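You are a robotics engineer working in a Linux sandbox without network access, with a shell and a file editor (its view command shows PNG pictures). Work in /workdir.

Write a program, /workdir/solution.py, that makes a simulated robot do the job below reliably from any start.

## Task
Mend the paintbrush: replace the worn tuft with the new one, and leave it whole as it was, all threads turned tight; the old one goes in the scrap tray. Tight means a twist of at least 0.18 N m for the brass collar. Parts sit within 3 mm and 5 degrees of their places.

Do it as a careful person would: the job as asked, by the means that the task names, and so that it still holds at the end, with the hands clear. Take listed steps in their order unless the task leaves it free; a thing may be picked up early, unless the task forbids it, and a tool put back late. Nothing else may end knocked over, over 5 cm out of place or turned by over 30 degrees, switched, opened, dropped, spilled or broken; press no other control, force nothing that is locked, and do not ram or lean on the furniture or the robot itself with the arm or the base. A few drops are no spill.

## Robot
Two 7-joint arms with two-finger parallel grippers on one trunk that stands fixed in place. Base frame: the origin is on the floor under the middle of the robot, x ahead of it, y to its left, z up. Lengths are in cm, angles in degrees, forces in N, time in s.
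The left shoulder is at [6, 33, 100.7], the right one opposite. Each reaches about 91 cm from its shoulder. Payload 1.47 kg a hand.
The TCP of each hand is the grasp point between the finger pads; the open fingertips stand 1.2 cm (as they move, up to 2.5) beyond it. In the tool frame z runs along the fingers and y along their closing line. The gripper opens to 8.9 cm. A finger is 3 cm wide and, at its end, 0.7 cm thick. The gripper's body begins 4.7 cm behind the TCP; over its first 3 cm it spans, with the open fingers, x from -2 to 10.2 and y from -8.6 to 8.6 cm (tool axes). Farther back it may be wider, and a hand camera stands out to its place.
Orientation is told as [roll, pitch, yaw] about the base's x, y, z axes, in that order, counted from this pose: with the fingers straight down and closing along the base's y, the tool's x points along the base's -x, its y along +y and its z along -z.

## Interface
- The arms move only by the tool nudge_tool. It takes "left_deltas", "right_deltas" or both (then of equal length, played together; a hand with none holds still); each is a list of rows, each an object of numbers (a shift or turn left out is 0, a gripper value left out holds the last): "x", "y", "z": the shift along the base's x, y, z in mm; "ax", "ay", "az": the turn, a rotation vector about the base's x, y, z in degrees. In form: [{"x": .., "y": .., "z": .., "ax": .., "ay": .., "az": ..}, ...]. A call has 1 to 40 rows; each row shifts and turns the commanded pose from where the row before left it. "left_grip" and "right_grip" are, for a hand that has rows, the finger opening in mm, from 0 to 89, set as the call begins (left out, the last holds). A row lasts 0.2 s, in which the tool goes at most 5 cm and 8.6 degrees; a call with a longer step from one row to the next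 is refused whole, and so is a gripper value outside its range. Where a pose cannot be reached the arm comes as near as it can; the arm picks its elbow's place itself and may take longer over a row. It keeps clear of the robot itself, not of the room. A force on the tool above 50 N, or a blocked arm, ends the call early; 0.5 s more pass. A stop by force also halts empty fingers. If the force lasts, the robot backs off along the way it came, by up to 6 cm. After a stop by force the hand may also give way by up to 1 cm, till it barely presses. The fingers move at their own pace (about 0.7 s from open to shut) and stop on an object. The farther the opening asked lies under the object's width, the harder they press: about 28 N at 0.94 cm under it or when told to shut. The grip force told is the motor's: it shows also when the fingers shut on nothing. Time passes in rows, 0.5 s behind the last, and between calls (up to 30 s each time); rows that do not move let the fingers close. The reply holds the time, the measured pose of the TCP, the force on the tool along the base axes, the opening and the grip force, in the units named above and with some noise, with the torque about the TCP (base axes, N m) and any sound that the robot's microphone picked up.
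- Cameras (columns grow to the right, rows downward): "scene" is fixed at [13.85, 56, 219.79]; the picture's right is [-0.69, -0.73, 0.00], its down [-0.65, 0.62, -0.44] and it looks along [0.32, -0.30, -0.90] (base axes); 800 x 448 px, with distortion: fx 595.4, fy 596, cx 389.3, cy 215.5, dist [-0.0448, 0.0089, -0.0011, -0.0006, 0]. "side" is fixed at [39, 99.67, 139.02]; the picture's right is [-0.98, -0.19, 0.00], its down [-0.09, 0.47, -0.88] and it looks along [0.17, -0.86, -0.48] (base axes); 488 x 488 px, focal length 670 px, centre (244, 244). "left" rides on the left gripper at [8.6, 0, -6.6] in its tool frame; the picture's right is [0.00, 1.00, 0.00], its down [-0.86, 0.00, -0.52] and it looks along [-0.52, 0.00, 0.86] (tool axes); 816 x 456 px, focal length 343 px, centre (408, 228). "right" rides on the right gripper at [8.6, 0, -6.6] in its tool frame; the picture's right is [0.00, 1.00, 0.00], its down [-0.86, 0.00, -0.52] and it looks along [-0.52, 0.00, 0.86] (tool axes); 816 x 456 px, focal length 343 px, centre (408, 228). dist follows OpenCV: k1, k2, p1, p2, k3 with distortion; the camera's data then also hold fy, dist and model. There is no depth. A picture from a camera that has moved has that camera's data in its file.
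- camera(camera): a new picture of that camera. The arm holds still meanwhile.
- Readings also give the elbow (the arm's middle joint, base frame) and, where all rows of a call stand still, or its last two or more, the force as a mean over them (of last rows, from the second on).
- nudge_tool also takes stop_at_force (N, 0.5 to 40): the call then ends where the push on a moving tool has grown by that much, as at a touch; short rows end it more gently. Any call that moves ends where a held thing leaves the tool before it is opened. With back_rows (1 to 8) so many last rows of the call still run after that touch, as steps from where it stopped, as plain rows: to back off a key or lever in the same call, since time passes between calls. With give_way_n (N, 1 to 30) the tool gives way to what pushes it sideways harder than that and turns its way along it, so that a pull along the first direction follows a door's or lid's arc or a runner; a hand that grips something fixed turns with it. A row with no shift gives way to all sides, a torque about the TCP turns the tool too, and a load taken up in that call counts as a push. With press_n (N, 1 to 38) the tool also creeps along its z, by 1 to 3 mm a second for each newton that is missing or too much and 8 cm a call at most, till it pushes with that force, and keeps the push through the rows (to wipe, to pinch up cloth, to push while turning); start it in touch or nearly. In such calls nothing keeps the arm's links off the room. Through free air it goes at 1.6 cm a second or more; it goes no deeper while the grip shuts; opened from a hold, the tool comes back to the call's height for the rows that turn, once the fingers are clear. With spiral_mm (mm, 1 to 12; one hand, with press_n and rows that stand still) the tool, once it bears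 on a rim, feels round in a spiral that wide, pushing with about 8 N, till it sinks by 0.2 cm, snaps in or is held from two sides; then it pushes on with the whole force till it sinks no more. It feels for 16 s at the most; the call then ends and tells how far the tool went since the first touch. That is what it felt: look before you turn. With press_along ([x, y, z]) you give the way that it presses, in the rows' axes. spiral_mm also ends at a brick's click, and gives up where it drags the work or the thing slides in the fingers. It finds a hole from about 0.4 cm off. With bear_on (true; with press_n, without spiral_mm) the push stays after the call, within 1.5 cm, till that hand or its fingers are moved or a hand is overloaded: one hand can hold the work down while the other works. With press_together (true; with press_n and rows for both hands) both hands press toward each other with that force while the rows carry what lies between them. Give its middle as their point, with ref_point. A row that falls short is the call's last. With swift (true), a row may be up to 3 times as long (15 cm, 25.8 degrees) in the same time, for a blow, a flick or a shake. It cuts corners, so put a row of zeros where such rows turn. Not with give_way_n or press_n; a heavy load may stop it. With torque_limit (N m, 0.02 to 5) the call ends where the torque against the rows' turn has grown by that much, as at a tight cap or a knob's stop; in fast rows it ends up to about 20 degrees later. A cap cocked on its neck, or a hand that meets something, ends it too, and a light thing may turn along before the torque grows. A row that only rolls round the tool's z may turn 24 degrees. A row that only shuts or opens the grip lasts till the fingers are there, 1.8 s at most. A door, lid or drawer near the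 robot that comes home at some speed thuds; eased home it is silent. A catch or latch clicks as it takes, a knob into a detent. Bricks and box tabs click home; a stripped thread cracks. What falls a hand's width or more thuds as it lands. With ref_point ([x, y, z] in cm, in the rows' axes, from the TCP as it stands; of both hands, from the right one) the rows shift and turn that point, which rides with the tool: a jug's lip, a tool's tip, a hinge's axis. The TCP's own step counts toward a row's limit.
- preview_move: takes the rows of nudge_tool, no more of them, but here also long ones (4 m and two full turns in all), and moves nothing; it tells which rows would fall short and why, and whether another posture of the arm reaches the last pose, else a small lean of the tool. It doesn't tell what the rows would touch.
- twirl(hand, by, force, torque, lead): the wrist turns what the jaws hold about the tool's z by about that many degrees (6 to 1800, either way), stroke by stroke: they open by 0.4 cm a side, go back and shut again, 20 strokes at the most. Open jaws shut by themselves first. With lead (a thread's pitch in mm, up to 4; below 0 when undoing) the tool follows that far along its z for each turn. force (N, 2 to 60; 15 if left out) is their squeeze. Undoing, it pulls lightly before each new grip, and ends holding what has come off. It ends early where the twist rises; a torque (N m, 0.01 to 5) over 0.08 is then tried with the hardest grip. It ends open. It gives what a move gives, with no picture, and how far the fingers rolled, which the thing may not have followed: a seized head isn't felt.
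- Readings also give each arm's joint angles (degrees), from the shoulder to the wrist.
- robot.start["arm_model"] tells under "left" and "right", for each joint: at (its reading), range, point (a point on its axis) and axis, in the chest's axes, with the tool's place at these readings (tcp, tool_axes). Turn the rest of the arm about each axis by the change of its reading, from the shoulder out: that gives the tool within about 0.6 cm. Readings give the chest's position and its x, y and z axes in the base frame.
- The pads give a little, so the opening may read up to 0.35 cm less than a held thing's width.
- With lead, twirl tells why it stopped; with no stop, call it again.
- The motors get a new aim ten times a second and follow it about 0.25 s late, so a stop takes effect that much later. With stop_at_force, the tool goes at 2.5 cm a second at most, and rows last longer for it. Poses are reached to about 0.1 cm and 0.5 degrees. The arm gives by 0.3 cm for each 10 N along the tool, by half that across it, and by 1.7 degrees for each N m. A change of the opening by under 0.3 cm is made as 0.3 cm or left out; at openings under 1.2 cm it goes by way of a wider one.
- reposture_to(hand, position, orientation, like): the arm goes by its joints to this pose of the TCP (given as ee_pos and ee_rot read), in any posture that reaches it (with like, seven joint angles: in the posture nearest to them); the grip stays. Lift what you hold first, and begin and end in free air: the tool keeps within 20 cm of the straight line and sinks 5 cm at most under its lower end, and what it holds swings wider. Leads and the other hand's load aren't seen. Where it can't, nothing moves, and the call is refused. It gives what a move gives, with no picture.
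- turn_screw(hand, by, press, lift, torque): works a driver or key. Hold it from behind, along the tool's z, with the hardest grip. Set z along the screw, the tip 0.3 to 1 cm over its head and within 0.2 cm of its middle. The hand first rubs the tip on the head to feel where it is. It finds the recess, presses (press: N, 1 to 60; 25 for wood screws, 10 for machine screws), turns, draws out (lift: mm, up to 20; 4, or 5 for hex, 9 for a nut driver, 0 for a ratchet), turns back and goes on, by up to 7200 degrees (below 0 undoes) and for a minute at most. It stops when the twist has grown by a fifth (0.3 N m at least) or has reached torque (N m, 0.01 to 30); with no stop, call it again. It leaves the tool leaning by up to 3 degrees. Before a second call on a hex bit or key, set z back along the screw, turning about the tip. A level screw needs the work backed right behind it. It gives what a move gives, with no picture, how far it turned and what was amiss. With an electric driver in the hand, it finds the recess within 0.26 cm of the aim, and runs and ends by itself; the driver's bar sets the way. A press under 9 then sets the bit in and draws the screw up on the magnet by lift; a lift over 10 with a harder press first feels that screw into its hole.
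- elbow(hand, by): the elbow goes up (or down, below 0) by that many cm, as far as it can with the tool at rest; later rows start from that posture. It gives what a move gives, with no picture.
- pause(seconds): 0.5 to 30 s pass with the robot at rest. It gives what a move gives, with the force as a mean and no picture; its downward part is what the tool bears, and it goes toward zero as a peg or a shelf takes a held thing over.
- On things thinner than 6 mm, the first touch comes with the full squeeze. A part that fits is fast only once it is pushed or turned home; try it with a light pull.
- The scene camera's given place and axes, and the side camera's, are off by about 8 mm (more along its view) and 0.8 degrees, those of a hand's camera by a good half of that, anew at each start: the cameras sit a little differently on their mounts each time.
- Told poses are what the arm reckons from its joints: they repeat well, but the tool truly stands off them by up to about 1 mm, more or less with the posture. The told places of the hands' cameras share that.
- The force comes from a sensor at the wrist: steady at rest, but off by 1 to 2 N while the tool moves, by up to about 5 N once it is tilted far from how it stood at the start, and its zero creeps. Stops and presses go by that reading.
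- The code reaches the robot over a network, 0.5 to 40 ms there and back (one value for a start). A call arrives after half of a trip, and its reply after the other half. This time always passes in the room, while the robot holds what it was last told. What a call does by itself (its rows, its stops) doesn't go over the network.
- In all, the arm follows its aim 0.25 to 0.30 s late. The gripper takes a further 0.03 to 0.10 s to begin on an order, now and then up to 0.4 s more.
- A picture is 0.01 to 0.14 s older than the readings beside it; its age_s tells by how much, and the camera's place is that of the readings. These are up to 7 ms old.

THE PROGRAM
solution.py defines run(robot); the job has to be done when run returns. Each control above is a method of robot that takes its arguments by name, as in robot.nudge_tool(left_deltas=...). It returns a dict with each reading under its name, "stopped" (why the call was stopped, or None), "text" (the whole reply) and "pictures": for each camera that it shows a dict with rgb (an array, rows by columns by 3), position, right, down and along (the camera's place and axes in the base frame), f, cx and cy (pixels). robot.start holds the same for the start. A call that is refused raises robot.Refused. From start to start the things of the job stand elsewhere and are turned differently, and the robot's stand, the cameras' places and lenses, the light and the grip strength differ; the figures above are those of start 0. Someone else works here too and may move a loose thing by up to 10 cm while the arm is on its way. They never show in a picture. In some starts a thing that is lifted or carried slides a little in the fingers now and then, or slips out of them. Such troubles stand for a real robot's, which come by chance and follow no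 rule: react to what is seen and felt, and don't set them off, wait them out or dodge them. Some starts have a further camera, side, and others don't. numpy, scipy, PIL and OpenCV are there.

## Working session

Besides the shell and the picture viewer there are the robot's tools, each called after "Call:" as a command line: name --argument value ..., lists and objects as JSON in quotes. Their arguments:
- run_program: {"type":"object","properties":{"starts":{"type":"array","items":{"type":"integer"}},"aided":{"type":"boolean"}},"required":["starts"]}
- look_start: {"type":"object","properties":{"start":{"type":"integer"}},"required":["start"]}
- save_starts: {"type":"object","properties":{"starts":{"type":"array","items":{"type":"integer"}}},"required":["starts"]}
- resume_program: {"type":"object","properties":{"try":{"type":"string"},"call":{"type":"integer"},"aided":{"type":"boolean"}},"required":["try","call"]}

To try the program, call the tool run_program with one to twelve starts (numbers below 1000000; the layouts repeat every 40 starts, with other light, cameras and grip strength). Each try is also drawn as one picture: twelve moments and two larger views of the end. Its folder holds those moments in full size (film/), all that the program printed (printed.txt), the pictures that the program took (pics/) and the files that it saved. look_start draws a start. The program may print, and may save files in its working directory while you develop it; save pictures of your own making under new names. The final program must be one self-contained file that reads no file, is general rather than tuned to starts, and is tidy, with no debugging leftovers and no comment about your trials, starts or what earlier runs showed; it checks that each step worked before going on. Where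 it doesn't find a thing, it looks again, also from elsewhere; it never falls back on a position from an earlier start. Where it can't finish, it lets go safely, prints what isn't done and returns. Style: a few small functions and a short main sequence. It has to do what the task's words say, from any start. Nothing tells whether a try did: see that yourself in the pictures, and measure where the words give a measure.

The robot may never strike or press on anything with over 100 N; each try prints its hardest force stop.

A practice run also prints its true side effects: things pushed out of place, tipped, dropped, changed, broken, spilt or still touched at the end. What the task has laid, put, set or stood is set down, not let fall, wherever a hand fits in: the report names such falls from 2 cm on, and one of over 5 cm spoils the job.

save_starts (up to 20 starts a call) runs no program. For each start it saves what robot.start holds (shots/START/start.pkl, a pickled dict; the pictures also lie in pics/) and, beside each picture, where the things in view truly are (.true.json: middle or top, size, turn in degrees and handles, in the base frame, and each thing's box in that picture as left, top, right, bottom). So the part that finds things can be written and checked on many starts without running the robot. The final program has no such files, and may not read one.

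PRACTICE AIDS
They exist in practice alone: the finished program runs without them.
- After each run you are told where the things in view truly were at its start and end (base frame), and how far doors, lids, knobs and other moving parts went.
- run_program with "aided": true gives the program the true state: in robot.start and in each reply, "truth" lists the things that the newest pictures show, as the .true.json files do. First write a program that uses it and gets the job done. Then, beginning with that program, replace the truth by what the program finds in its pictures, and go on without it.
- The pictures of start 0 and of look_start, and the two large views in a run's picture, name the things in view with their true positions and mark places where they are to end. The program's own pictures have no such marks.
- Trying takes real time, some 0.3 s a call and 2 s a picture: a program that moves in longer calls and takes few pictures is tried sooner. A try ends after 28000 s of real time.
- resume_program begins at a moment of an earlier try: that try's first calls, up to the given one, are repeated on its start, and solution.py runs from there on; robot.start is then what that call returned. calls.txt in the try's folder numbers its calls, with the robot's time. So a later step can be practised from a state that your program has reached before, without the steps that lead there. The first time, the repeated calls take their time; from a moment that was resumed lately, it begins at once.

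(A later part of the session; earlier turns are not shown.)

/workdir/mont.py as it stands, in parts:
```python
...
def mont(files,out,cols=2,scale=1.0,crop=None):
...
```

Call:
run_program --starts '[1000,1001,1002,1003,1004,1005,1006,1007,1008,1009,1010,1011]' --aided false

```text
start 1000: the program ran to its end; ended at 483 s after 330 calls; force stops 0; side effects: none; picture: runs/028_start1000/film.png
truly, at the start (base frame, cm): new tuft middle [66.9, 18.0, 77.7], turned -177.0 degrees; twine bridle middle [65.0, 6.0, 87.9], turned -90.0 degrees; brass collar middle [65.0, 6.0, 85.8], turned -90.0 degrees; worn tuft middle [65.0, 6.0, 88.2], turned -90.0 degrees; scrap tray top [56.0, 24.0, 74.4], turned -59.0 degrees; scrap tray middle [56.0, 24.0, 75.3], turned -59.0 degrees; madder red t-shirt middle [53.2, 55.4, 76.6], its own corners (two of the hem, then the upper outer ends) [[55.0, 54.7, 74.1], [51.6, 60.5, 74.1], [49.4, 64.1, 74.5], [59.8, 48.1, 74.1]], the middle of its top edge [53.1, 66.9, 74.1], 24% lying open; paintbrush handle middle [65.0, 6.0, 79.9], turned -90.0 degrees
truly, at the end (base frame, cm): new tuft middle [65.0, 6.0, 88.2], turned 162.0 degrees; twine bridle middle [65.0, 6.0, 87.9], turned -90.0 degrees; brass collar middle [65.0, 6.0, 85.8], turned 65.0 degrees; worn tuft middle [55.8, 24.7, 78.1], turned -75.0 degrees; scrap tray top [56.0, 24.0, 74.4], turned -59.0 degrees; madder red t-shirt middle [53.2, 55.4, 76.6], its own corners (two of the hem, then the upper outer ends) [[55.0, 54.7, 74.1], [51.6, 60.5, 74.1], [49.4, 64.1, 74.5], [59.8, 48.1, 74.1]], the middle of its top edge [53.1, 66.9, 74.1], 24% lying open; brush stock middle [56.1, -38.0, 75.1], turned -90.0 degrees; locking peg middle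 [69.1, -40.1, 76.5], turned -90.0 degrees; short cane middle [73.7, -44.2, 77.8], turned -90.0 degrees; short cane middle [73.7, -40.1, 77.8], turned -90.0 degrees; locking peg middle [69.1, -31.9, 76.5], turned -90.0 degrees; brush yoke middle [57.0, -73.0, 74.5], turned -87.0 degrees; short cane middle [73.7, -36.0, 77.8], turned -90.0 degrees; scrap tray middle [56.0, 24.0, 75.3], turned -59.0 degrees; short cane middle [73.7, -31.9, 77.8], turned -90.0 degrees; short cane middle [73.7, -27.8, 77.8], turned -90.0 degrees
The brush is mended.

start 1001: the program ran to its end; ended at 498 s after 335 calls; force stops 0; side effects: none; picture: runs/028_start1001/film.png
truly, at the start (base frame, cm): new tuft middle [66.2, -15.5, 77.7], turned -69.0 degrees; twine bridle middle [60.0, 6.0, 87.9], turned -90.0 degrees; brass collar middle [60.0, 6.0, 85.8], turned -90.0 degrees; worn tuft middle [60.0, 6.0, 88.2], turned -90.0 degrees; scrap tray top [62.7, 25.0, 74.4], turned -86.0 degrees; paintbrush handle middle [60.0, 6.0, 79.9], turned -90.0 degrees; scrap tray middle [62.7, 25.0, 75.3], turned -86.0 degrees
truly, at the end (base frame, cm): new tuft middle [60.0, 6.0, 88.2], turned -51.0 degrees; twine bridle middle [60.1, 6.0, 87.9], turned -90.0 degrees; brass collar middle [60.0, 6.0, 85.8], turned 64.0 degrees; worn tuft middle [62.9, 25.6, 78.1], turned -73.0 degrees; scrap tray top [62.7, 25.0, 74.4], turned -86.0 degrees; madder red t-shirt middle [48.2, 55.4, 76.6], its own corners (two of the hem, then the upper outer ends) [[50.0, 54.6, 74.1], [46.6, 60.5, 74.1], [44.4, 64.1, 74.5], [54.8, 48.1, 74.1]], the middle of its top edge [48.2, 66.9, 74.1], 24% lying open; brush stock middle [51.1, -38.0, 75.1], turned -90.0 degrees; locking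 peg middle [64.1, -40.1, 76.5], turned -90.0 degrees; short cane middle [68.7, -44.2, 77.8], turned -90.0 degrees; short cane middle [68.7, -40.1, 77.8], turned -90.0 degrees; locking peg middle [64.1, -31.9, 76.5], turned -90.0 degrees; short cane middle [68.7, -36.0, 77.8], turned -90.0 degrees; short cane middle [68.7, -31.9, 77.8], turned -90.0 degrees; brush yoke middle [52.0, -73.0, 74.5], turned -87.0 degrees; short cane middle [68.7, -27.8, 77.8], turned -90.0 degrees; scrap tray middle [62.7, 25.0, 75.3], turned -86.0 degrees
The brush is mended.

start 1002: the program ran to its end; ended at 466 s after 312 calls; force stops 0; side effects: none; picture: runs/028_start1002/film.png
truly, at the start (base frame, cm): new tuft middle [53.4, -15.3, 77.7], turned -172.0 degrees; twine bridle middle [60.0, 1.0, 87.9], turned -90.0 degrees; brass collar middle [60.0, 1.0, 85.8], turned -90.0 degrees; worn tuft middle [60.0, 1.0, 88.2], turned -90.0 degrees; scrap tray top [51.7, 13.1, 74.4], turned -110.0 degrees; scrap tray middle [51.7, 13.1, 75.3], turned -110.0 degrees; paintbrush handle middle [60.0, 1.0, 79.9], turned -90.0 degrees
truly, at the end (base frame, cm): new tuft middle [60.0, 1.0, 88.2], turned -159.0 degrees; twine bridle middle [59.9, 1.0, 87.9], turned -91.0 degrees; brass collar middle [60.0, 1.0, 85.8], turned 80.0 degrees; worn tuft middle [51.6, 13.5, 78.1], turned -83.0 degrees; scrap tray top [51.7, 13.1, 74.4], turned -110.0 degrees; madder red t-shirt middle [48.2, 50.4, 76.6], its own corners (two of the hem, then the upper outer ends) [[50.0, 49.6, 74.1], [46.6, 55.5, 74.1], [44.4, 59.1, 74.5], [54.8, 43.1, 74.1]], the middle of its top edge [48.2, 61.9, 74.1], 24% lying open; brush stock middle [51.1, -43.0, 75.1], turned -90.0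 degrees; locking peg middle [64.1, -45.1, 76.5], turned -90.0 degrees; short cane middle [68.7, -49.2, 77.8], turned -90.0 degrees; short cane middle [68.7, -45.1, 77.8], turned -90.0 degrees; locking peg middle [64.1, -36.9, 76.5], turned -90.0 degrees; short cane middle [68.7, -41.0, 77.8], turned -90.0 degrees; short cane middle [68.7, -36.9, 77.8], turned -90.0 degrees; short cane middle [68.7, -32.8, 77.8], turned -90.0 degrees; brush yoke middle [52.0, -78.0, 74.5], turned -87.0 degrees; rake brush leaflet middle [84.4, -60.0, 87.3], turned -90.0 degrees
The brush is mended.

start 1003: the program ran to its end; ended at 491 s after 339 calls; force stops 0; side effects: none; picture: runs/028_start1003/film.png
truly, at the start (base frame, cm): new tuft middle [57.0, 11.2, 77.7], turned 137.0 degrees; twine bridle middle [65.0, 1.0, 87.9], turned -90.0 degrees; brass collar middle [65.0, 1.0, 85.8], turned -90.0 degrees; worn tuft middle [65.0, 1.0, 88.2], turned -90.0 degrees; scrap tray top [67.1, 19.8, 74.4], turned -92.0 degrees; paintbrush handle middle [65.0, 1.0, 79.9], turned -90.0 degrees; scrap tray middle [67.1, 19.8, 75.3], turned -92.0 degrees; madder red t-shirt middle [53.2, 50.4, 76.6], its own corners (two of the hem, then the upper outer ends) [[55.0, 49.7, 74.1], [51.6, 55.5, 74.1], [49.4, 59.1, 74.5], [59.8, 43.1, 74.1]], the middle of its top edge [53.1, 61.9, 74.1], 24% lying open; brush stock middle [56.1, -43.0, 75.1], turned -90.0 degrees; locking peg middle [69.1, -36.9, 76.5], turned -90.0 degrees
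truly, at the end (base frame, cm): new tuft middle [65.0, 1.0, 88.2], turned 130.0 degrees; twine bridle middle [65.1, 1.0, 87.9], turned -103.0 degrees; brass collar middle [65.0, 1.0, 85.8], turned 60.0 degrees; worn tuft middle [67.4, 20.5, 78.1], turned -72.0 degrees; scrap tray top [67.1, 19.8, 74.4], turned -92.0 degrees; madder red t-shirt middle [53.2, 50.4, 76.6], its own corners (two of the hem, then the upper outer ends) [[55.0, 49.7, 74.1], [51.6, 55.5, 74.1], [49.4, 59.1, 74.5], [59.8, 43.1, 74.1]], the middle of its top edge [53.1, 61.9, 74.1], 24% lying open; brush stock middle [56.1, -43.0, 75.1], turned -90.0 degrees; locking peg middle [69.1, -45.1, 76.5], turned -90.0 degrees; locking peg middle [69.1, -36.9, 76.5], turned -90.0 degrees; short cane middle [73.7, -49.2, 77.8], turned -90.0 degrees; short cane middle [73.7, -45.1, 77.8], turned -90.0 degrees; short cane middle [73.7, -41.0, 77.8], turned -90.0 degrees; short cane middle [73.7, -36.9, 77.8], turned -90.0 degrees; short cane middle [73.7, -32.8, 77.8], turned -90.0 degrees; brush yoke middle [57.0, -78.0, 74.5], turned -87.0 degrees; scrap tray middle [67.1, 19.8, 75.3], turned -92.0 degrees
Trying again: the clamp ring is not where it was.
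The brush is mended.

start 1004: the program ran to its end; ended at 501 s after 331 calls; force stops 0; side effects: none; picture: runs/028_start1004/film.png
truly, at the start (base frame, cm): new tuft middle [63.9, -10.8, 77.7], turned 116.0 degrees; twine bridle middle [60.0, 1.0, 87.9], turned -90.0 degrees; brass collar middle [60.0, 1.0, 85.8], turned -90.0 degrees; worn tuft middle [60.0, 1.0, 88.2], turned -90.0 degrees; scrap tray top [64.5, 17.0, 74.4], turned -115.0 degrees; paintbrush handle middle [60.0, 1.0, 79.9], turned -90.0 degrees; scrap tray middle [64.5, 17.0, 75.3], turned -115.0 degrees
truly, at the end (base frame, cm): new tuft middle [60.0, 1.1, 88.2], turned 126.0 degrees; twine bridle middle [60.1, 1.1, 87.9], turned -90.0 degrees; brass collar middle [60.0, 1.0, 85.8], turned 60.0 degrees; worn tuft middle [64.6, 17.8, 78.1], turned -73.0 degrees; scrap tray top [64.5, 17.0, 74.4], turned -115.0 degrees; madder red t-shirt middle [48.2, 50.4, 76.6], its own corners (two of the hem, then the upper outer ends) [[50.0, 49.7, 74.1], [46.6, 55.5, 74.1], [44.4, 59.1, 74.5], [54.8, 43.1, 74.1]], the middle of its top edge [48.1, 61.9, 74.1], 24% lying open; brush stock middle [51.1, -43.0, 75.1], turned -90.0 degrees; locking peg middle [64.1, -45.1, 76.5], turned -90.0 degrees; short cane middle [68.7, -49.2, 77.8], turned -90.0 degrees; short cane middle [68.7, -45.1, 77.8], turned -90.0 degrees; locking peg middle [64.1, -36.9, 76.5], turned -90.0 degrees; short cane middle [68.7, -41.0, 77.8], turned -90.0 degrees; short cane middle [68.7, -36.9, 77.8], turned -90.0 degrees; short cane middle [68.7, -32.8, 77.8], turned -90.0 degrees; brush yoke middle [52.0, -78.0, 74.5], turned -87.0 degrees; rake brush leaflet middle [84.4, -60.0,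 87.3], turned -90.0 degrees
The brush is mended.

start 1005: the program ran to its end; ended at 505 s after 334 calls; force stops 0; side effects: none; picture: runs/028_start1005/film.png
truly, at the start (base frame, cm): new tuft middle [62.1, -14.1, 77.7], turned -10.0 degrees; twine bridle middle [60.0, 1.0, 87.9], turned -90.0 degrees; brass collar middle [60.0, 1.0, 85.8], turned -90.0 degrees; worn tuft middle [60.0, 1.0, 88.2], turned -90.0 degrees; scrap tray top [49.1, 15.5, 74.4], turned -74.0 degrees; paintbrush handle middle [60.0, 1.0, 79.9], turned -90.0 degrees; locking peg middle [64.1, -36.9, 76.5], turned -90.0 degrees; brush stock middle [51.1, -43.0, 75.1], turned -90.0 degrees; short cane middle [68.7, -32.8, 77.8], turned -90.0 degrees; short cane middle [68.7, -36.9, 77.8], turned -90.0 degrees; scrap tray middle [49.1, 15.5, 75.3], turned -74.0 degrees; locking peg middle [64.1, -45.1, 76.5], turned -90.0 degrees; short cane middle [68.7, -41.0, 77.8], turned -90.0 degrees
truly, at the end (base frame, cm): new tuft middle [60.0, 1.0, 88.2], turned 14.0 degrees; twine bridle middle [59.9, 1.0, 87.9], turned -74.0 degrees; brass collar middle [60.0, 1.0, 85.8], turned 59.0 degrees; worn tuft middle [48.6, 16.0, 78.1], turned -81.0 degrees; scrap tray top [49.1, 15.5, 74.4], turned -74.0 degrees; madder red t-shirt middle [48.2, 50.4, 76.6], its own corners (two of the hem, then the upper outer ends) [[50.0, 49.7, 74.1], [46.6, 55.5, 74.1], [44.4, 59.1, 74.5], [54.8, 43.1, 74.1]], the middle of its top edge [48.1, 61.9, 74.1], 24% lying open; brush stock middle [51.1, -43.0, 75.1], turned -90.0 degrees; locking peg middle [64.1, -45.1, 76.5], turned -90.0 degrees; short cane middle [68.7, -49.2, 77.8], turned -90.0 degrees; short cane middle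 [68.7, -45.1, 77.8], turned -90.0 degrees; locking peg middle [64.1, -36.9, 76.5], turned -90.0 degrees; short cane middle [68.7, -41.0, 77.8], turned -90.0 degrees; short cane middle [68.7, -36.9, 77.8], turned -90.0 degrees; short cane middle [68.7, -32.8, 77.8], turned -90.0 degrees; brush yoke middle [52.0, -78.0, 74.5], turned -87.0 degrees; rake brush leaflet middle [84.4, -60.0, 87.3], turned -90.0 degrees
The brush is mended.

start 1006: the program ran to its end; ended at 476 s after 321 calls; force stops 0; side effects: none; picture: runs/028_start1006/film.png
truly, at the start (base frame, cm): new tuft middle [72.1, -24.6, 77.7], turned -165.0 degrees; twine bridle middle [65.0, -4.0, 87.9], turned -90.0 degrees; brass collar middle [65.0, -4.0, 85.8], turned -90.0 degrees; worn tuft middle [65.0, -4.0, 88.2], turned -90.0 degrees; scrap tray top [59.8, 12.0, 74.4], turned -93.0 degrees; scrap tray middle [59.8, 12.0, 75.3], turned -93.0 degrees; paintbrush handle middle [65.0, -4.0, 79.9], turned -90.0 degrees; madder red t-shirt middle [53.2, 45.4, 76.6], its own corners (two of the hem, then the upper outer ends) [[55.0, 44.6, 74.1], [51.6, 50.5, 74.1], [49.4, 54.1, 74.5], [59.8, 38.1, 74.1]], the middle of its top edge [53.2, 56.9, 74.1], 24% lying open
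truly, at the end (base frame, cm): new tuft middle [65.0, -4.0, 88.2], turned -151.0 degrees; twine bridle middle [65.0, -4.0, 87.9], turned -90.0 degrees; brass collar middle [65.0, -4.0, 85.8], turned -93.0 degrees; worn tuft middle [59.6, 12.5, 78.1], turned -76.0 degrees; scrap tray top [59.8, 12.0, 74.4], turned -93.0 degrees; madder red t-shirt middle [53.2, 45.4, 76.6], its own corners (two of the hem, then the upper outer ends) [[55.0, 44.6, 74.1], [51.6, 50.5, 74.1], [49.4, 54.1, 74.5], [59.8, 38.1, 74.1]], the middle of its top edge [53.2, 56.9, 74.1], 24% lying open; brush stock middle [56.1, -48.0, 75.1], turned -90.0 degrees; locking peg middle [69.1, -50.1, 76.5], turned -90.0 degrees; locking peg middle [69.1, -41.9, 76.5], turned -90.0 degrees; short cane middle [73.7, -50.1, 77.8], turned -90.0 degrees; short cane middle [73.7, -46.0, 77.8], turned -90.0 degrees; short cane middle [73.7, -54.2, 77.8], turned -90.0 degrees; short cane middle [73.7, -41.9, 77.8], turned -90.0 degrees; short cane middle [73.7, -37.8, 77.8], turned -90.0 degrees; brush yoke middle [57.0, -83.0, 74.5], turned -87.0 degrees
The brush is mended.

start 1007: the program ran to its end; ended at 509 s after 328 calls; force stops 0; side effects: none; picture: runs/028_start1007/film.png
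truly, at the start (base frame, cm): new tuft middle [60.5, 10.1, 77.7], turned -170.0 degrees; twine bridle middle [60.0, 1.0, 87.9], turned -90.0 degrees; brass collar middle [60.0, 1.0, 85.8], turned -90.0 degrees; worn tuft middle [60.0, 1.0, 88.2], turned -90.0 degrees; scrap tray top [57.8, -13.2, 74.4], turned -160.0 degrees; scrap tray middle [57.8, -13.2, 75.3], turned -160.0 degrees; paintbrush handle middle [60.0, 1.0, 79.9], turned -90.0 degrees; locking peg middle [64.1, -36.9, 76.5], turned -90.0 degrees; short cane middle [68.7, -32.8, 77.8], turned -90.0 degrees; brush stock middle [51.1, -43.0, 75.1], turned -90.0 degrees; short cane middle [68.7, -36.9, 77.8], turned -90.0 degrees; madder red t-shirt middle [48.2, 50.4, 76.6], its own corners (two of the hem, then the upper outer ends) [[50.0, 49.7, 74.1], [46.6, 55.5, 74.1], [44.4, 59.1, 74.5], [54.8, 43.1, 74.1]], the middle of its top edge [48.1, 61.9, 74.1], 24% lying open; short cane middle [68.7, -41.0, 77.8], turned -90.0 degrees
truly, at the end (base frame, cm): new tuft middle [60.0, 1.1, 88.2], turned -71.0 degrees; twine bridle middle [60.0, 1.0, 87.9], turned -90.0 degrees; brass collar middle [60.0, 1.0, 85.8], turned 59.0 degrees; worn tuft middle [57.6, -13.7, 78.1], turned -142.0 degrees; scrap tray top [57.8, -13.2, 74.4], turned -160.0 degrees; madder red t-shirt middle [48.2, 50.4, 76.6], its own corners (two of the hem, then the upper outer ends) [[50.0, 49.7, 74.1], [46.6, 55.5, 74.1], [44.4, 59.1, 74.5], [54.8, 43.1, 74.1]], the middle of its top edge [48.1, 61.9, 74.1], 24% lying open; brush stock middle [51.1, -43.0, 75.1], turned -90.0 degrees; locking peg middle [64.1, -45.1, 76.5], turned -90.0 degrees; short cane middle [68.7, -49.2, 77.8], turned -90.0 degrees; short cane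 middle [68.7, -45.1, 77.8], turned -90.0 degrees; locking peg middle [64.1, -36.9, 76.5], turned -90.0 degrees; short cane middle [68.7, -41.0, 77.8], turned -90.0 degrees; short cane middle [68.7, -36.9, 77.8], turned -90.0 degrees; short cane middle [68.7, -32.8, 77.8], turned -90.0 degrees; brush yoke middle [52.0, -78.0, 74.5], turned -87.0 degrees; rake brush leaflet middle [84.4, -60.0, 87.3], turned -90.0 degrees
The brush is mended.

start 1008: the program ran to its end; ended at 511 s after 337 calls; force stops 0; side effects: none; picture: runs/028_start1008/film.png
truly, at the start (base frame, cm): new tuft middle [59.4, -12.2, 77.7], turned 155.0 degrees; twine bridle middle [65.0, -4.0, 87.9], turned -90.0 degrees; brass collar middle [65.0, -4.0, 85.8], turned -90.0 degrees; worn tuft middle [65.0, -4.0, 88.2], turned -90.0 degrees; scrap tray top [68.5, 11.5, 74.4], turned -114.0 degrees; paintbrush handle middle [65.0, -4.0, 79.9], turned -90.0 degrees
truly, at the end (base frame, cm): new tuft middle [65.0, -4.0, 88.2], turned 68.0 degrees; twine bridle middle [65.0, -4.1, 87.9], turned -91.0 degrees; brass collar middle [65.0, -4.0, 85.8], turned -95.0 degrees; worn tuft middle [68.4, 11.8, 78.1], turned -76.0 degrees; scrap tray top [68.5, 11.5, 74.4], turned -114.0 degrees; madder red t-shirt middle [53.2, 45.4, 76.6], its own corners (two of the hem, then the upper outer ends) [[55.0, 44.6, 74.1], [51.6, 50.5, 74.1], [49.4, 54.1, 74.5], [59.8, 38.1, 74.1]], the middle of its top edge [53.2, 56.9, 74.1], 24% lying open; brush stock middle [56.1, -48.0, 75.1], turned -90.0 degrees; locking peg middle [69.1, -50.1, 76.5], turned -90.0 degrees; locking peg middle [69.1, -41.9, 76.5], turned -90.0 degrees; short cane middle [73.7, -50.1, 77.8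], turned -90.0 degrees; short cane middle [73.7, -46.0, 77.8], turned -90.0 degrees; short cane middle [73.7, -54.2, 77.8], turned -90.0 degrees; short cane middle [73.7, -41.9, 77.8], turned -90.0 degrees; short cane middle [73.7, -37.8, 77.8], turned -90.0 degrees; brush yoke middle [57.0, -83.0, 74.5], turned -87.0 degrees
The brush is mended.

start 1009: the program ran to its end; ended at 643 s after 493 calls; force stops 0; side effects: none; picture: runs/028_start1009/film.png
truly, at the start (base frame, cm): new tuft middle [67.5, 13.0, 77.7], turned 5.0 degrees; twine bridle middle [60.0, 11.0, 87.9], turned -90.0 degrees; brass collar middle [60.0, 11.0, 85.8], turned -90.0 degrees; worn tuft middle [60.0, 11.0, 88.2], turned -90.0 degrees; scrap tray top [55.7, 23.7, 74.4], turned -63.0 degrees; paintbrush handle middle [60.0, 11.0, 79.9], turned -90.0 degrees; scrap tray middle [55.7, 23.7, 75.3], turned -63.0 degrees; short cane middle [68.7, -22.8, 77.8], turned -90.0 degrees; locking peg middle [64.1, -26.9, 76.5], turned -90.0 degrees
truly, at the end (base frame, cm): new tuft middle [60.0, 11.0, 88.2], turned 171.0 degrees; twine bridle middle [60.0, 11.0, 87.9], turned -92.0 degrees; brass collar middle [60.0, 11.0, 85.8], turned 66.0 degrees; worn tuft middle [55.4, 24.3, 78.1], turned -83.0 degrees; scrap tray top [55.7, 23.7, 74.4], turned -63.0 degrees; madder red t-shirt middle [48.2, 60.4, 76.6], its own corners (two of the hem, then the upper outer ends) [[50.0, 59.6, 74.1], [46.6, 65.5, 74.1], [44.4, 69.1, 74.5], [54.8, 53.1, 74.1]], the middle of its top edge [48.2, 71.9, 74.1], 24% lying open; brush stock middle [51.1, -33.0, 75.1], turned -90.0 degrees; locking peg middle [64.1, -35.1, 76.5], turned -90.0 degrees; short cane middle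 [68.7, -39.2, 77.8], turned -90.0 degrees; brush yoke middle [52.0, -68.0, 74.5], turned -87.0 degrees; short cane middle [68.7, -35.1, 77.8], turned -90.0 degrees; short cane middle [68.7, -31.0, 77.8], turned -90.0 degrees; locking peg middle [64.1, -26.9, 76.5], turned -90.0 degrees; short cane middle [68.7, -26.9, 77.8], turned -90.0 degrees; scrap tray middle [55.7, 23.7, 75.3], turned -63.0 degrees; rake brush leaflet middle [84.4, -50.0, 87.3], turned -90.0 degrees
Trying again: the new tuft doesn't go on.
The brush is mended.

start 1010: the program ran to its end; ended at 446 s after 307 calls; force stops 0; side effects: none; picture: runs/028_start1010/film.png
truly, at the start (base frame, cm): new tuft middle [47.3, 0.5, 77.7], turned 0.0 degrees; twine bridle middle [60.0, -9.0, 87.9], turned -90.0 degrees; brass collar middle [60.0, -9.0, 85.8], turned -90.0 degrees; worn tuft middle [60.0, -9.0, 88.2], turned -90.0 degrees; scrap tray top [58.3, 7.2, 74.4], turned -105.0 degrees; scrap tray middle [58.3, 7.2, 75.3], turned -105.0 degrees; paintbrush handle middle [60.0, -9.0, 79.9], turned -90.0 degrees; madder red t-shirt middle [48.2, 40.4, 76.6], its own corners (two of the hem, then the upper outer ends) [[50.0, 39.6, 74.1], [46.6, 45.5, 74.1], [44.4, 49.1, 74.5], [54.8, 33.1, 74.1]], the middle of its top edge [48.2, 51.9, 74.1], 24% lying open
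truly, at the end (base frame, cm): new tuft middle [60.0, -9.0, 88.2], turned -24.0 degrees; twine bridle middle [60.0, -8.9, 87.9], turned -111.0 degrees; brass collar middle [60.0, -9.0, 85.8], turned -96.0 degrees; worn tuft middle [58.1, 7.6, 78.1], turned -77.0 degrees; scrap tray top [58.3, 7.2, 74.4], turned -105.0 degrees; brush stock middle [51.1, -53.0, 75.1], turned -90.0 degrees; madder red t-shirt middle [48.2, 40.4, 76.6], its own corners (two of the hem, then the upper outer ends) [[50.0, 39.6, 74.1], [46.6, 45.5, 74.1], [44.4, 49.1, 74.5], [54.8, 33.1, 74.1]], the middle of its top edge [48.2, 51.9, 74.1], 24% lying open; locking peg middle [64.1, -46.9, 76.5], turned -90.0 degrees; locking peg middle [64.1, -55.1, 76.5], turned -90.0 degrees; short cane middle [68.7, -51.0, 77.8], turned -90.0 degrees; short cane middle [68.7, -46.9, 77.8], turned -90.0 degrees; short cane middle [68.7, -55.1, 77.8], turned -90.0 degrees; short cane middle [68.7, -42.8, 77.8], turned -90.0 degrees; short cane middle [68.7, -59.2, 77.8], turned -90.0 degrees; rake brush leaflet middle [84.4, -70.0, 87.3], turned -90.0 degrees
The brush is mended.

start 1011: the program ran to its end; ended at 387 s after 254 calls; force stops 0; side effects: none; picture: runs/028_start1011/film.png
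truly, at the start (base frame, cm): new tuft middle [64.0, -10.8, 77.7], turned -156.0 degrees; twine bridle middle [65.0, 1.0, 87.9], turned -90.0 degrees; brass collar middle [65.0, 1.0, 85.8], turned -90.0 degrees; worn tuft middle [65.0, 1.0, 88.2], turned -90.0 degrees; scrap tray top [64.1, 19.0, 74.4], turned -107.0 degrees; paintbrush handle middle [65.0, 1.0, 79.9], turned -90.0 degrees; scrap tray middle [64.1, 19.0, 75.3], turned -107.0 degrees; brush stock middle [56.1, -43.0, 75.1], turned -90.0 degrees; locking peg middle [69.1, -36.9, 76.5], turned -90.0 degrees; madder red t-shirt middle [53.2, 50.4, 76.6], its own corners (two of the hem, then the upper outer ends) [[55.0, 49.7, 74.1], [51.6, 55.5, 74.1], [49.4, 59.1, 74.5], [59.8, 43.1, 74.1]], the middle of its top edge [53.1, 61.9, 74.1], 24% lying open; short cane middle [73.7, -32.8, 77.8], turned -90.0 degrees
truly, at the end (base frame, cm): new tuft middle [65.0, 1.0, 88.2], turned 173.0 degrees; clamp ring middle [64.9, 0.9, 86.1], turned -96.0 degrees; twine bridle middle [54.0, 1.1, 74.9], turned -115.0 degrees; brass collar middle [63.3, -2.4, 81.1], turned 124.0 degrees; worn tuft middle [64.1, 19.7, 78.1], turned -74.0 degrees; scrap tray top [64.1, 19.0, 74.4], turned -107.0 degrees; madder red t-shirt middle [53.2, 50.4, 76.6], its own corners (two of the hem, then the upper outer ends) [[55.0, 49.7, 74.1], [51.6, 55.5, 74.1], [49.4, 59.1, 74.5], [59.8, 43.1, 74.1]], the middle of its top edge [53.1, 61.9, 74.1], 24% lying open; brush stock middle [56.1, -43.0, 75.1], turned -90.0 degrees; locking peg middle [69.1, -45.1, 76.5], turned -90.0 degrees; locking peg middle [69.1, -36.9, 76.5], turned -90.0 degrees; short cane middle [73.7, -49.2, 77.8], turned -90.0 degrees; short cane middle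 [73.7, -45.1, 77.8], turned -90.0 degrees; short cane middle [73.7, -41.0, 77.8], turned -90.0 degrees; short cane middle [73.7, -36.9, 77.8], turned -90.0 degrees; short cane middle [73.7, -32.8, 77.8], turned -90.0 degrees; brush yoke middle [57.0, -78.0, 74.5], turned -87.0 degrees
Trying again: the left hand was stopped in row 12 (left hand): the held thing left the tool; the commanded pose is now the measured one.
Trying again: the brass collar is not where it was.
Trying again: the brass collar is not where it was.
Trying again: the brass collar is not where it was.
Trying again: the brass collar is not where it was.
Trying again: the brass collar is not where it was.
Stopped: the brass collar could not be handled. Not done: screw the brass collar tight; put back the twine bridle.
```

View /workdir/runs/028_start1011/film.png

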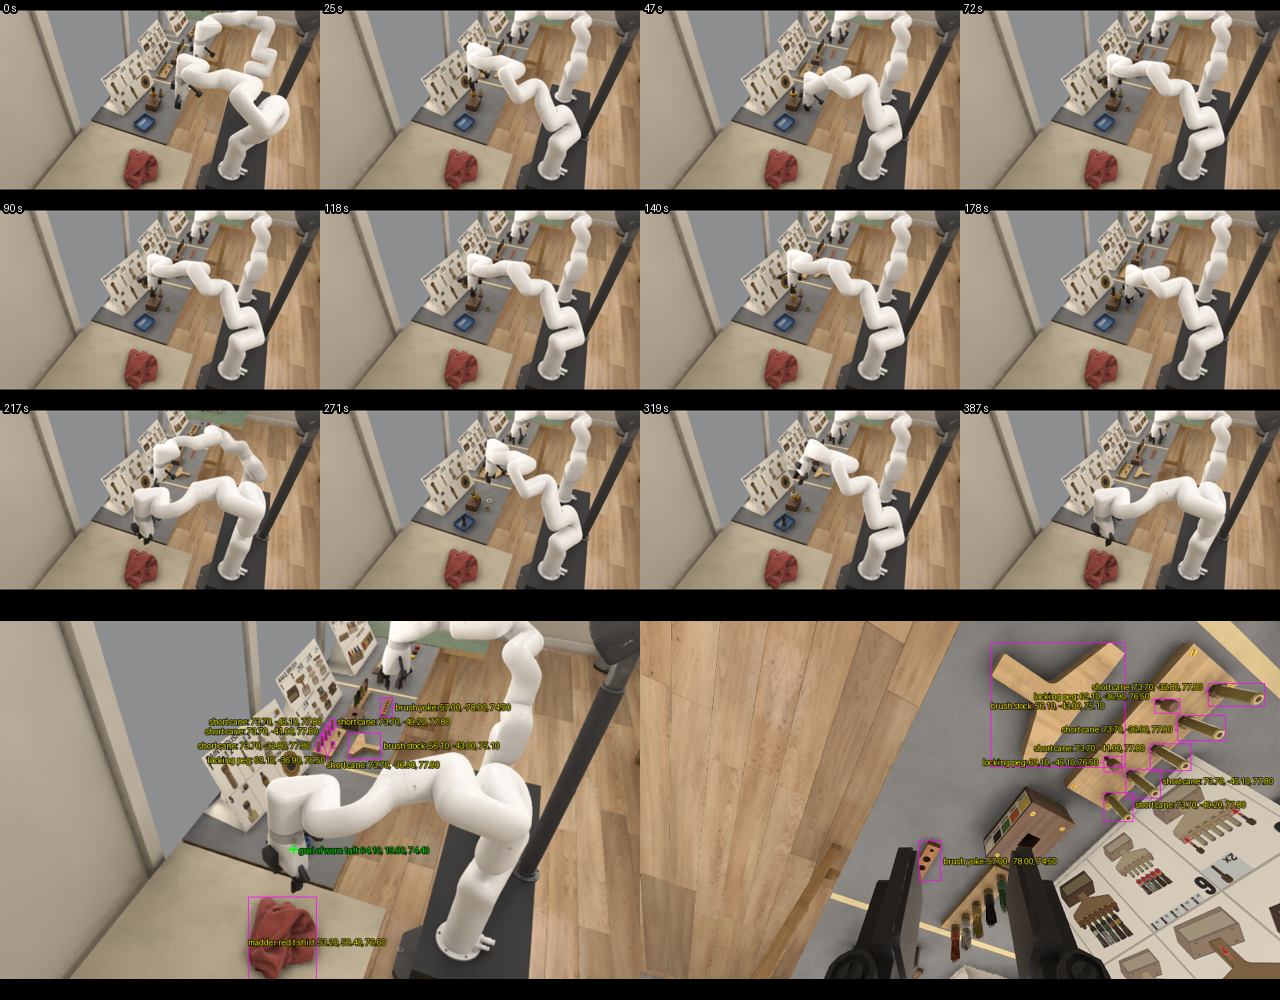

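```bash
cd /workdir && ls runs/028_start1011 runs/028_start1011/pics | head -120; sed -n 195,260p runs/028_start1011/calls.txt | cut -c1-220; cat ds2.py; cat dev.py; cat inj1.py
```

```text
runs/028_start1011:
calls.txt
film
film.png
pics
printed.txt
solution.py

runs/028_start1011/pics:
000_left.json
000_left.png
000_right.json
000_right.png
000_scene.json
000_scene.png
000_side.json
000_side.png
003_left.json
003_left.png
004_right.json
004_right.png
008_left.json
008_left.png
011_left.json
011_left.png
013_left.json
013_left.png
016_left.json
016_left.png
019_left.json
019_left.png
031_left.json
031_left.png
041_left.json
041_left.png
043_left.json
043_left.png
049_left.json
049_left.png
051_left.json
051_left.png
113_left.json
113_left.png
119_left.json
119_left.png
121_left.json
121_left.png
123_left.json
123_left.png
125_left.json
125_left.png
132_left.json
132_left.png
140_left.json
140_left.png
142_left.json
142_left.png
154_left.json
154_left.png
162_left.json
162_left.png
166_right.json
166_right.png
168_right.json
168_right.png
170_right.json
170_right.png
172_right.json
172_right.png
175_right.json
175_right.png
181_right.json
181_right.png
193_right.json
193_right.png
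203_left.json
203_left.png
205_left.json
205_left.png
210_left.json
210_left.png
221_left.json
221_left.png
229_left.json
229_left.png
232_left.json
232_left.png
237_left.json
237_left.png
241_left.json
241_left.png
244_left.json
244_left.png
251_left.json
251_left.png
255_left.json
255_left.png
258_left.json
258_left.png
264_left.json
264_left.png
268_left.json
268_left.png
271_left.json
271_left.png
278_left.json
278_left.png
282_left.json
282_left.png
284_left.json
284_left.png
290_left.json
290_left.png
195 300.2 s nudge_tool
196 300.2 s camera
197 302.5 s nudge_tool
198 302.6 s camera
199 303.4 s nudge_tool
200 304.1 s nudge_tool
201 304.9 s nudge_tool
202 309.9 s nudge_tool
203 309.9 s camera
204 311.8 s nudge_tool
205 313.9 s nudge_tool
206 316.3 s nudge_tool
207 316.3 s camera
208 319.1 s nudge_tool
209 319.1 s camera
210 319.9 s nudge_tool
211 320.7 s nudge_tool
212 321.4 s nudge_tool
213 326.4 s nudge_tool
214 327.2 s nudge_tool
215 327.9 s nudge_tool
216 327.9 s camera
217 329.8 s nudge_tool
218 331.9 s nudge_tool
219 334.2 s nudge_tool
220 334.2 s camera
221 336.9 s nudge_tool
222 336.9 s camera
223 338.6 s nudge_tool
224 340.1 s nudge_tool
225 340.8 s nudge_tool
226 345.9 s nudge_tool
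227 346.7 s nudge_tool
228 346.7 s camera
229 348.5 s nudge_tool
230 350.6 s nudge_tool
231 352.9 s nudge_tool
232 352.9 s camera
233 355.7 s nudge_tool
234 355.7 s camera
235 356.5 s nudge_tool
236 357.2 s nudge_tool
237 358.0 s nudge_tool
238 363.1 s nudge_tool
239 363.8 s nudge_tool
240 364.6 s nudge_tool
241 364.6 s camera
242 366.4 s nudge_tool
243 368.6 s nudge_tool
244 370.7 s nudge_tool
245 370.7 s camera
246 373.5 s nudge_tool
247 373.5 s camera
248 374.3 s nudge_tool
249 375.1 s nudge_tool
250 380.2 s nudge_tool
251 380.9 s nudge_tool
252 380.9 s camera
253 383.2 s nudge_tool
254 386.6 s nudge_tool
"""Views of dev runs of the real program."""
import json,glob,os,cv2,numpy as np
exec(open('/workdir/final.py').read())
def load(run):
    run=glob.glob(f'/workdir/runs/{run}')[0]
    L=json.load(open(f'{run}/log.json'))
    fs=[f for f in sorted(glob.glob(f'{run}/pics/*.json')) if ('left' in f or 'right' in f) and not os.path.basename(f).startswith('000') and 'true' not in f]
    assert len(fs)==len(L),(run,len(fs),len(L))
    grey={}
    for f,l in zip(fs,L):
        l['file']=f[:-5]+'.png'; l['pic']=json.load(open(f)); l['run']=os.path.basename(run)
        if l['side'] not in grey: grey[l['side']]=View({**l['pic'],'rgb':rgb(l)}).grey
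        l['grey']=grey[l['side']]
    return L
def rgb(l): return cv2.imread(l['file'])[...,::-1]
def view(l): return View({**l['pic'],'rgb':rgb(l)},l['grey']).aim(np.array(l['mount']),np.array(l['bias']))
def sheet(ls,out='/workdir/v/a.png',cols=2,crop=None,scale=1):
    from mont import mont
    ims=[]
    for l in ls:
        im=cv2.rotate(l['im'] if 'im' in l else cv2.imread(l['file']),cv2.ROTATE_180)
        if crop: im=im[crop[1]:crop[3],crop[0]:crop[2]].copy()
        cv2.putText(im,l['run'][4:]+' %.0f'%l['t'],(3,im.shape[0]-6),0,0.5,(0,255,0),1); ims.append(im)
    mont(ims,out,cols,scale)


# ======== dev hook (never part of the final program)
import json as _json, traceback as _tb, functools as _ft, builtins as _b
_DBG = open('debug.txt', 'w'); _LOG = []; _T = {}; _STACK = []; _CLOCK = [0.0]
def _p(*a): _b.print('%6.1f' % _CLOCK[0], '  ' * len(_STACK), *a, file=_DBG, flush=True)
def print(*a): _b.print(*a); _p('PRINT', *a)
def _fmt(x):
    if isinstance(x, Part): return x.name
    if isinstance(x, Hand): return x.side
    if isinstance(x, (Bench, View)): return ''
    if isinstance(x, np.ndarray): return str(np.round(x, 2).tolist()) if x.size < 7 else 'arr'
    if isinstance(x, (tuple, list)): return '(' + ' '.join(map(_fmt, x)) + ')'
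    if isinstance(x, (float, np.floating)): return '%.2f' % x
    if callable(x): return x.__name__
    return str(x)[:70]
def _wrap(name, enter=True):
    f = globals()[name]
    @_ft.wraps(f)
    def g(*a, **k):
        if enter: _p('>', name, *map(_fmt, a))
        _STACK.append(name)
        try: r = f(*a, **k)
        finally: _STACK.pop()
        extra = ''
        if name == 'seen_at' or name == 'find_part':
            t = _T.get(a[1].name.replace('handle', 'paintbrush handle'))
            if t: extra = 'true %s %s tilt %s' % (t['centre'][:2], t['foot_top_z'][0], t['tilt'])
        if name == 'seen_at':
            if k.get('sure') and r is None: return r
            ft = r if r is not None else climb(lambda f: edge_score(a[0], a[1], f), a[2], .5, 3)[0]
            extra += ' col %.2f edge %.2f' % (colour_score(a[0], a[1], ft[None])[0], edge_score(a[0], a[1], ft[None])[0])
        if r is not None or not enter: _p('<', name, *([] if enter else map(_fmt, a)), '=', _fmt(r), extra)
        return r
    globals()[name] = g
for _n in _ENTER if '_ENTER' in globals() else 'survey search search_tray pick park put_down put_on recover remove scrap mount unscrew tighten'.split():
    if _n in globals(): _wrap(_n)
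for _n in 'find_block calibrate find_tray find_leaflet find_part seen_at choose_grasp comes_off twist_home'.split():
    if _n in globals(): _wrap(_n, False)
_lower = Hand.lower
def _lower2(self, part, pos, hop=0.0):
    r = _lower(self, part, pos, hop); _p('< lower', part.name, _fmt(pos), '%.2f' % r); return r
Hand.lower = _lower2
_share = View.share
def _share2(self, colour, points):
    r = _share(self, colour, points)
    if np.ndim(r) == 0 or _STACK[-1:] == ['comes_off']: _p('share', {GREY: 'grey', BLUE: 'blue', IVORY: 'ivory'}[colour], '%.2f' % r.max())
    return r
View.share = _share2
class _Spy:
    def __init__(self, robot): self.r = robot; self.start = robot.start; self.Refused = robot.Refused; self.last = robot.start
    def __getattr__(self, name):
        def call(**k):
            if '_inject' in globals(): _inject(self, name, k)
            r = getattr(self.r, name)(**k)
            if 'time_s' in r: _CLOCK[0] = r['time_s']
            if name == 'camera':
                T = {t['name']: t for t in r.get('truth', []) if 'centre' in t}; _T.clear(); _T.update(T); s = k['camera']
                h = [x for x in _BENCH[0].hands if x.side == s][0]
                _LOG.append(dict(tag=' '.join(_STACK), side=s, truth=T, pos=h.pos.tolist(), rot=h.read('ee_rot').tolist(), gap=float(h.read('finger_gap')), mount=h.mount.tolist(), bias=h.bias.tolist(), t=_CLOCK[0]))
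            elif name != 'preview_move':
                self.last = r
                s = 'left' if 'left_deltas' in k or k.get('hand') == 'left' else 'right'
                odd = [l for l in r['text'].split('\n') if not l.startswith(('left', 'right', 'chest', 'time_s', 'stops so far')) and 'as much as was asked' not in l and 'torque grew' not in l]
                if odd: _p('TEXT', [o[:200] for o in odd], r[s + '_ee_pos'], r[s + '_joint angles'])
                if _STACK[-1:] == ['twist_home'] or 'torque_limit' in k and r['stopped']: _p('twist', r[s + '_ft_torque'][2], r[s + '_finger_gap'], r[s + '_ee_rot'][2])
            return r
        return call
_BENCH = []; _init = Bench.__init__
def _init2(self, robot): _init(self, robot); _BENCH[:] = [self]
Bench.__init__ = _init2
_run = run
def run(robot):
    try: _run(_Spy(robot))
    except Exception: _p(_tb.format_exc()); _b.print('CRASH', _tb.format_exc().strip().split('\n')[-1])
    finally: _json.dump(_LOG, open('log.json', 'w'))

# injected drops of the collar in each of its two lifts
_DROP = {}
def _inject(spy, name, k):
    if name != 'nudge_tool': return
    side = 'left' if 'left_deltas' in k else 'right'
    h = [x for x in _BENCH[0].hands if x.side == side][0]; rows = k[side + '_deltas']
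    key = _STACK[0] if _STACK else None
    if not h.holds(COLLAR) or _DROP.get(key) or sum(r['z'] for r in rows) < 35: return
    rng = np.random.default_rng(int(abs(h.pos[0]) * 1000))
    n = int(rng.integers(2, len(rows) + 1)) if key == 'unscrew' else int(rng.integers(3, 8))
    spy.r.nudge_tool(**{side + '_deltas': rows[:n]})
    k[side + '_deltas'] = rows[n:] + [{'z': 0}] * 3; k[side + '_grip'] = 50.0
    _DROP[key] = True; _p('INJECT drop', key, n, len(rows))
```

```bash
cd /workdir && ls runs/028_start1011/pics | tail -50 | grep png; sed -n 175,196p runs/028_start1011/calls.txt; cat mont.py; python - <<'E'
import glob,cv2
from mont import mont
fs=sorted(glob.glob('runs/028_start1011/pics/*_left.png'))
fs=[f for f in fs if int(f.split('/')[-1][:3])>=229][:8]
ims=[]
for f in fs:
    im=cv2.rotate(cv2.imread(f),cv2.ROTATE_180); cv2.putText(im,f.split('/')[-1],(3,440),0,0.6,(0,255,0),1); ims.append(im)
mont(ims,'v/a.png',2,1)
E
```

```text
168_right.png
170_right.png
172_right.png
175_right.png
181_right.png
193_right.png
203_left.png
205_left.png
210_left.png
221_left.png
229_left.png
232_left.png
237_left.png
241_left.png
244_left.png
251_left.png
255_left.png
258_left.png
264_left.png
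268_left.png
271_left.png
278_left.png
282_left.png
284_left.png
290_left.png
175 270.8 s nudge_tool
176 278.2 s nudge_tool
177 278.9 s nudge_tool
178 278.9 s camera
179 279.8 s nudge_tool
180 281.1 s nudge_tool
181 281.9 s nudge_tool
182 282.6 s nudge_tool
183 283.8 s nudge_tool
184 286.9 s nudge_tool
185 288.8 s nudge_tool
186 289.6 s nudge_tool
187 290.3 s nudge_tool
188 290.3 s camera
189 291.1 s nudge_tool
190 291.9 s nudge_tool
191 292.6 s nudge_tool
192 297.0 s nudge_tool
193 297.9 s nudge_tool
194 299.5 s nudge_tool
195 300.2 s nudge_tool
196 300.2 s camera
import sys,cv2,numpy as np
def mont(files,out,cols=2,scale=1.0,crop=None):
    ims=[]
    for f in files:
        im=cv2.imread(f) if isinstance(f,str) else f
        if crop: im=im[crop[1]:crop[3],crop[0]:crop[2]]
        if scale!=1: im=cv2.resize(im,None,fx=scale,fy=scale,interpolation=cv2.INTER_CUBIC if scale>1 else cv2.INTER_AREA)
        ims.append(im)
    h=max(i.shape[0] for i in ims); w=max(i.shape[1] for i in ims)
    rows=(len(ims)+cols-1)//cols
    M=np.zeros((rows*h,cols*w,3),np.uint8)
    for k,i in enumerate(ims):
        M[k//cols*h:k//cols*h+i.shape[0],k%cols*w:k%cols*w+i.shape[1]]=i
    cv2.imwrite(out,M)
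```

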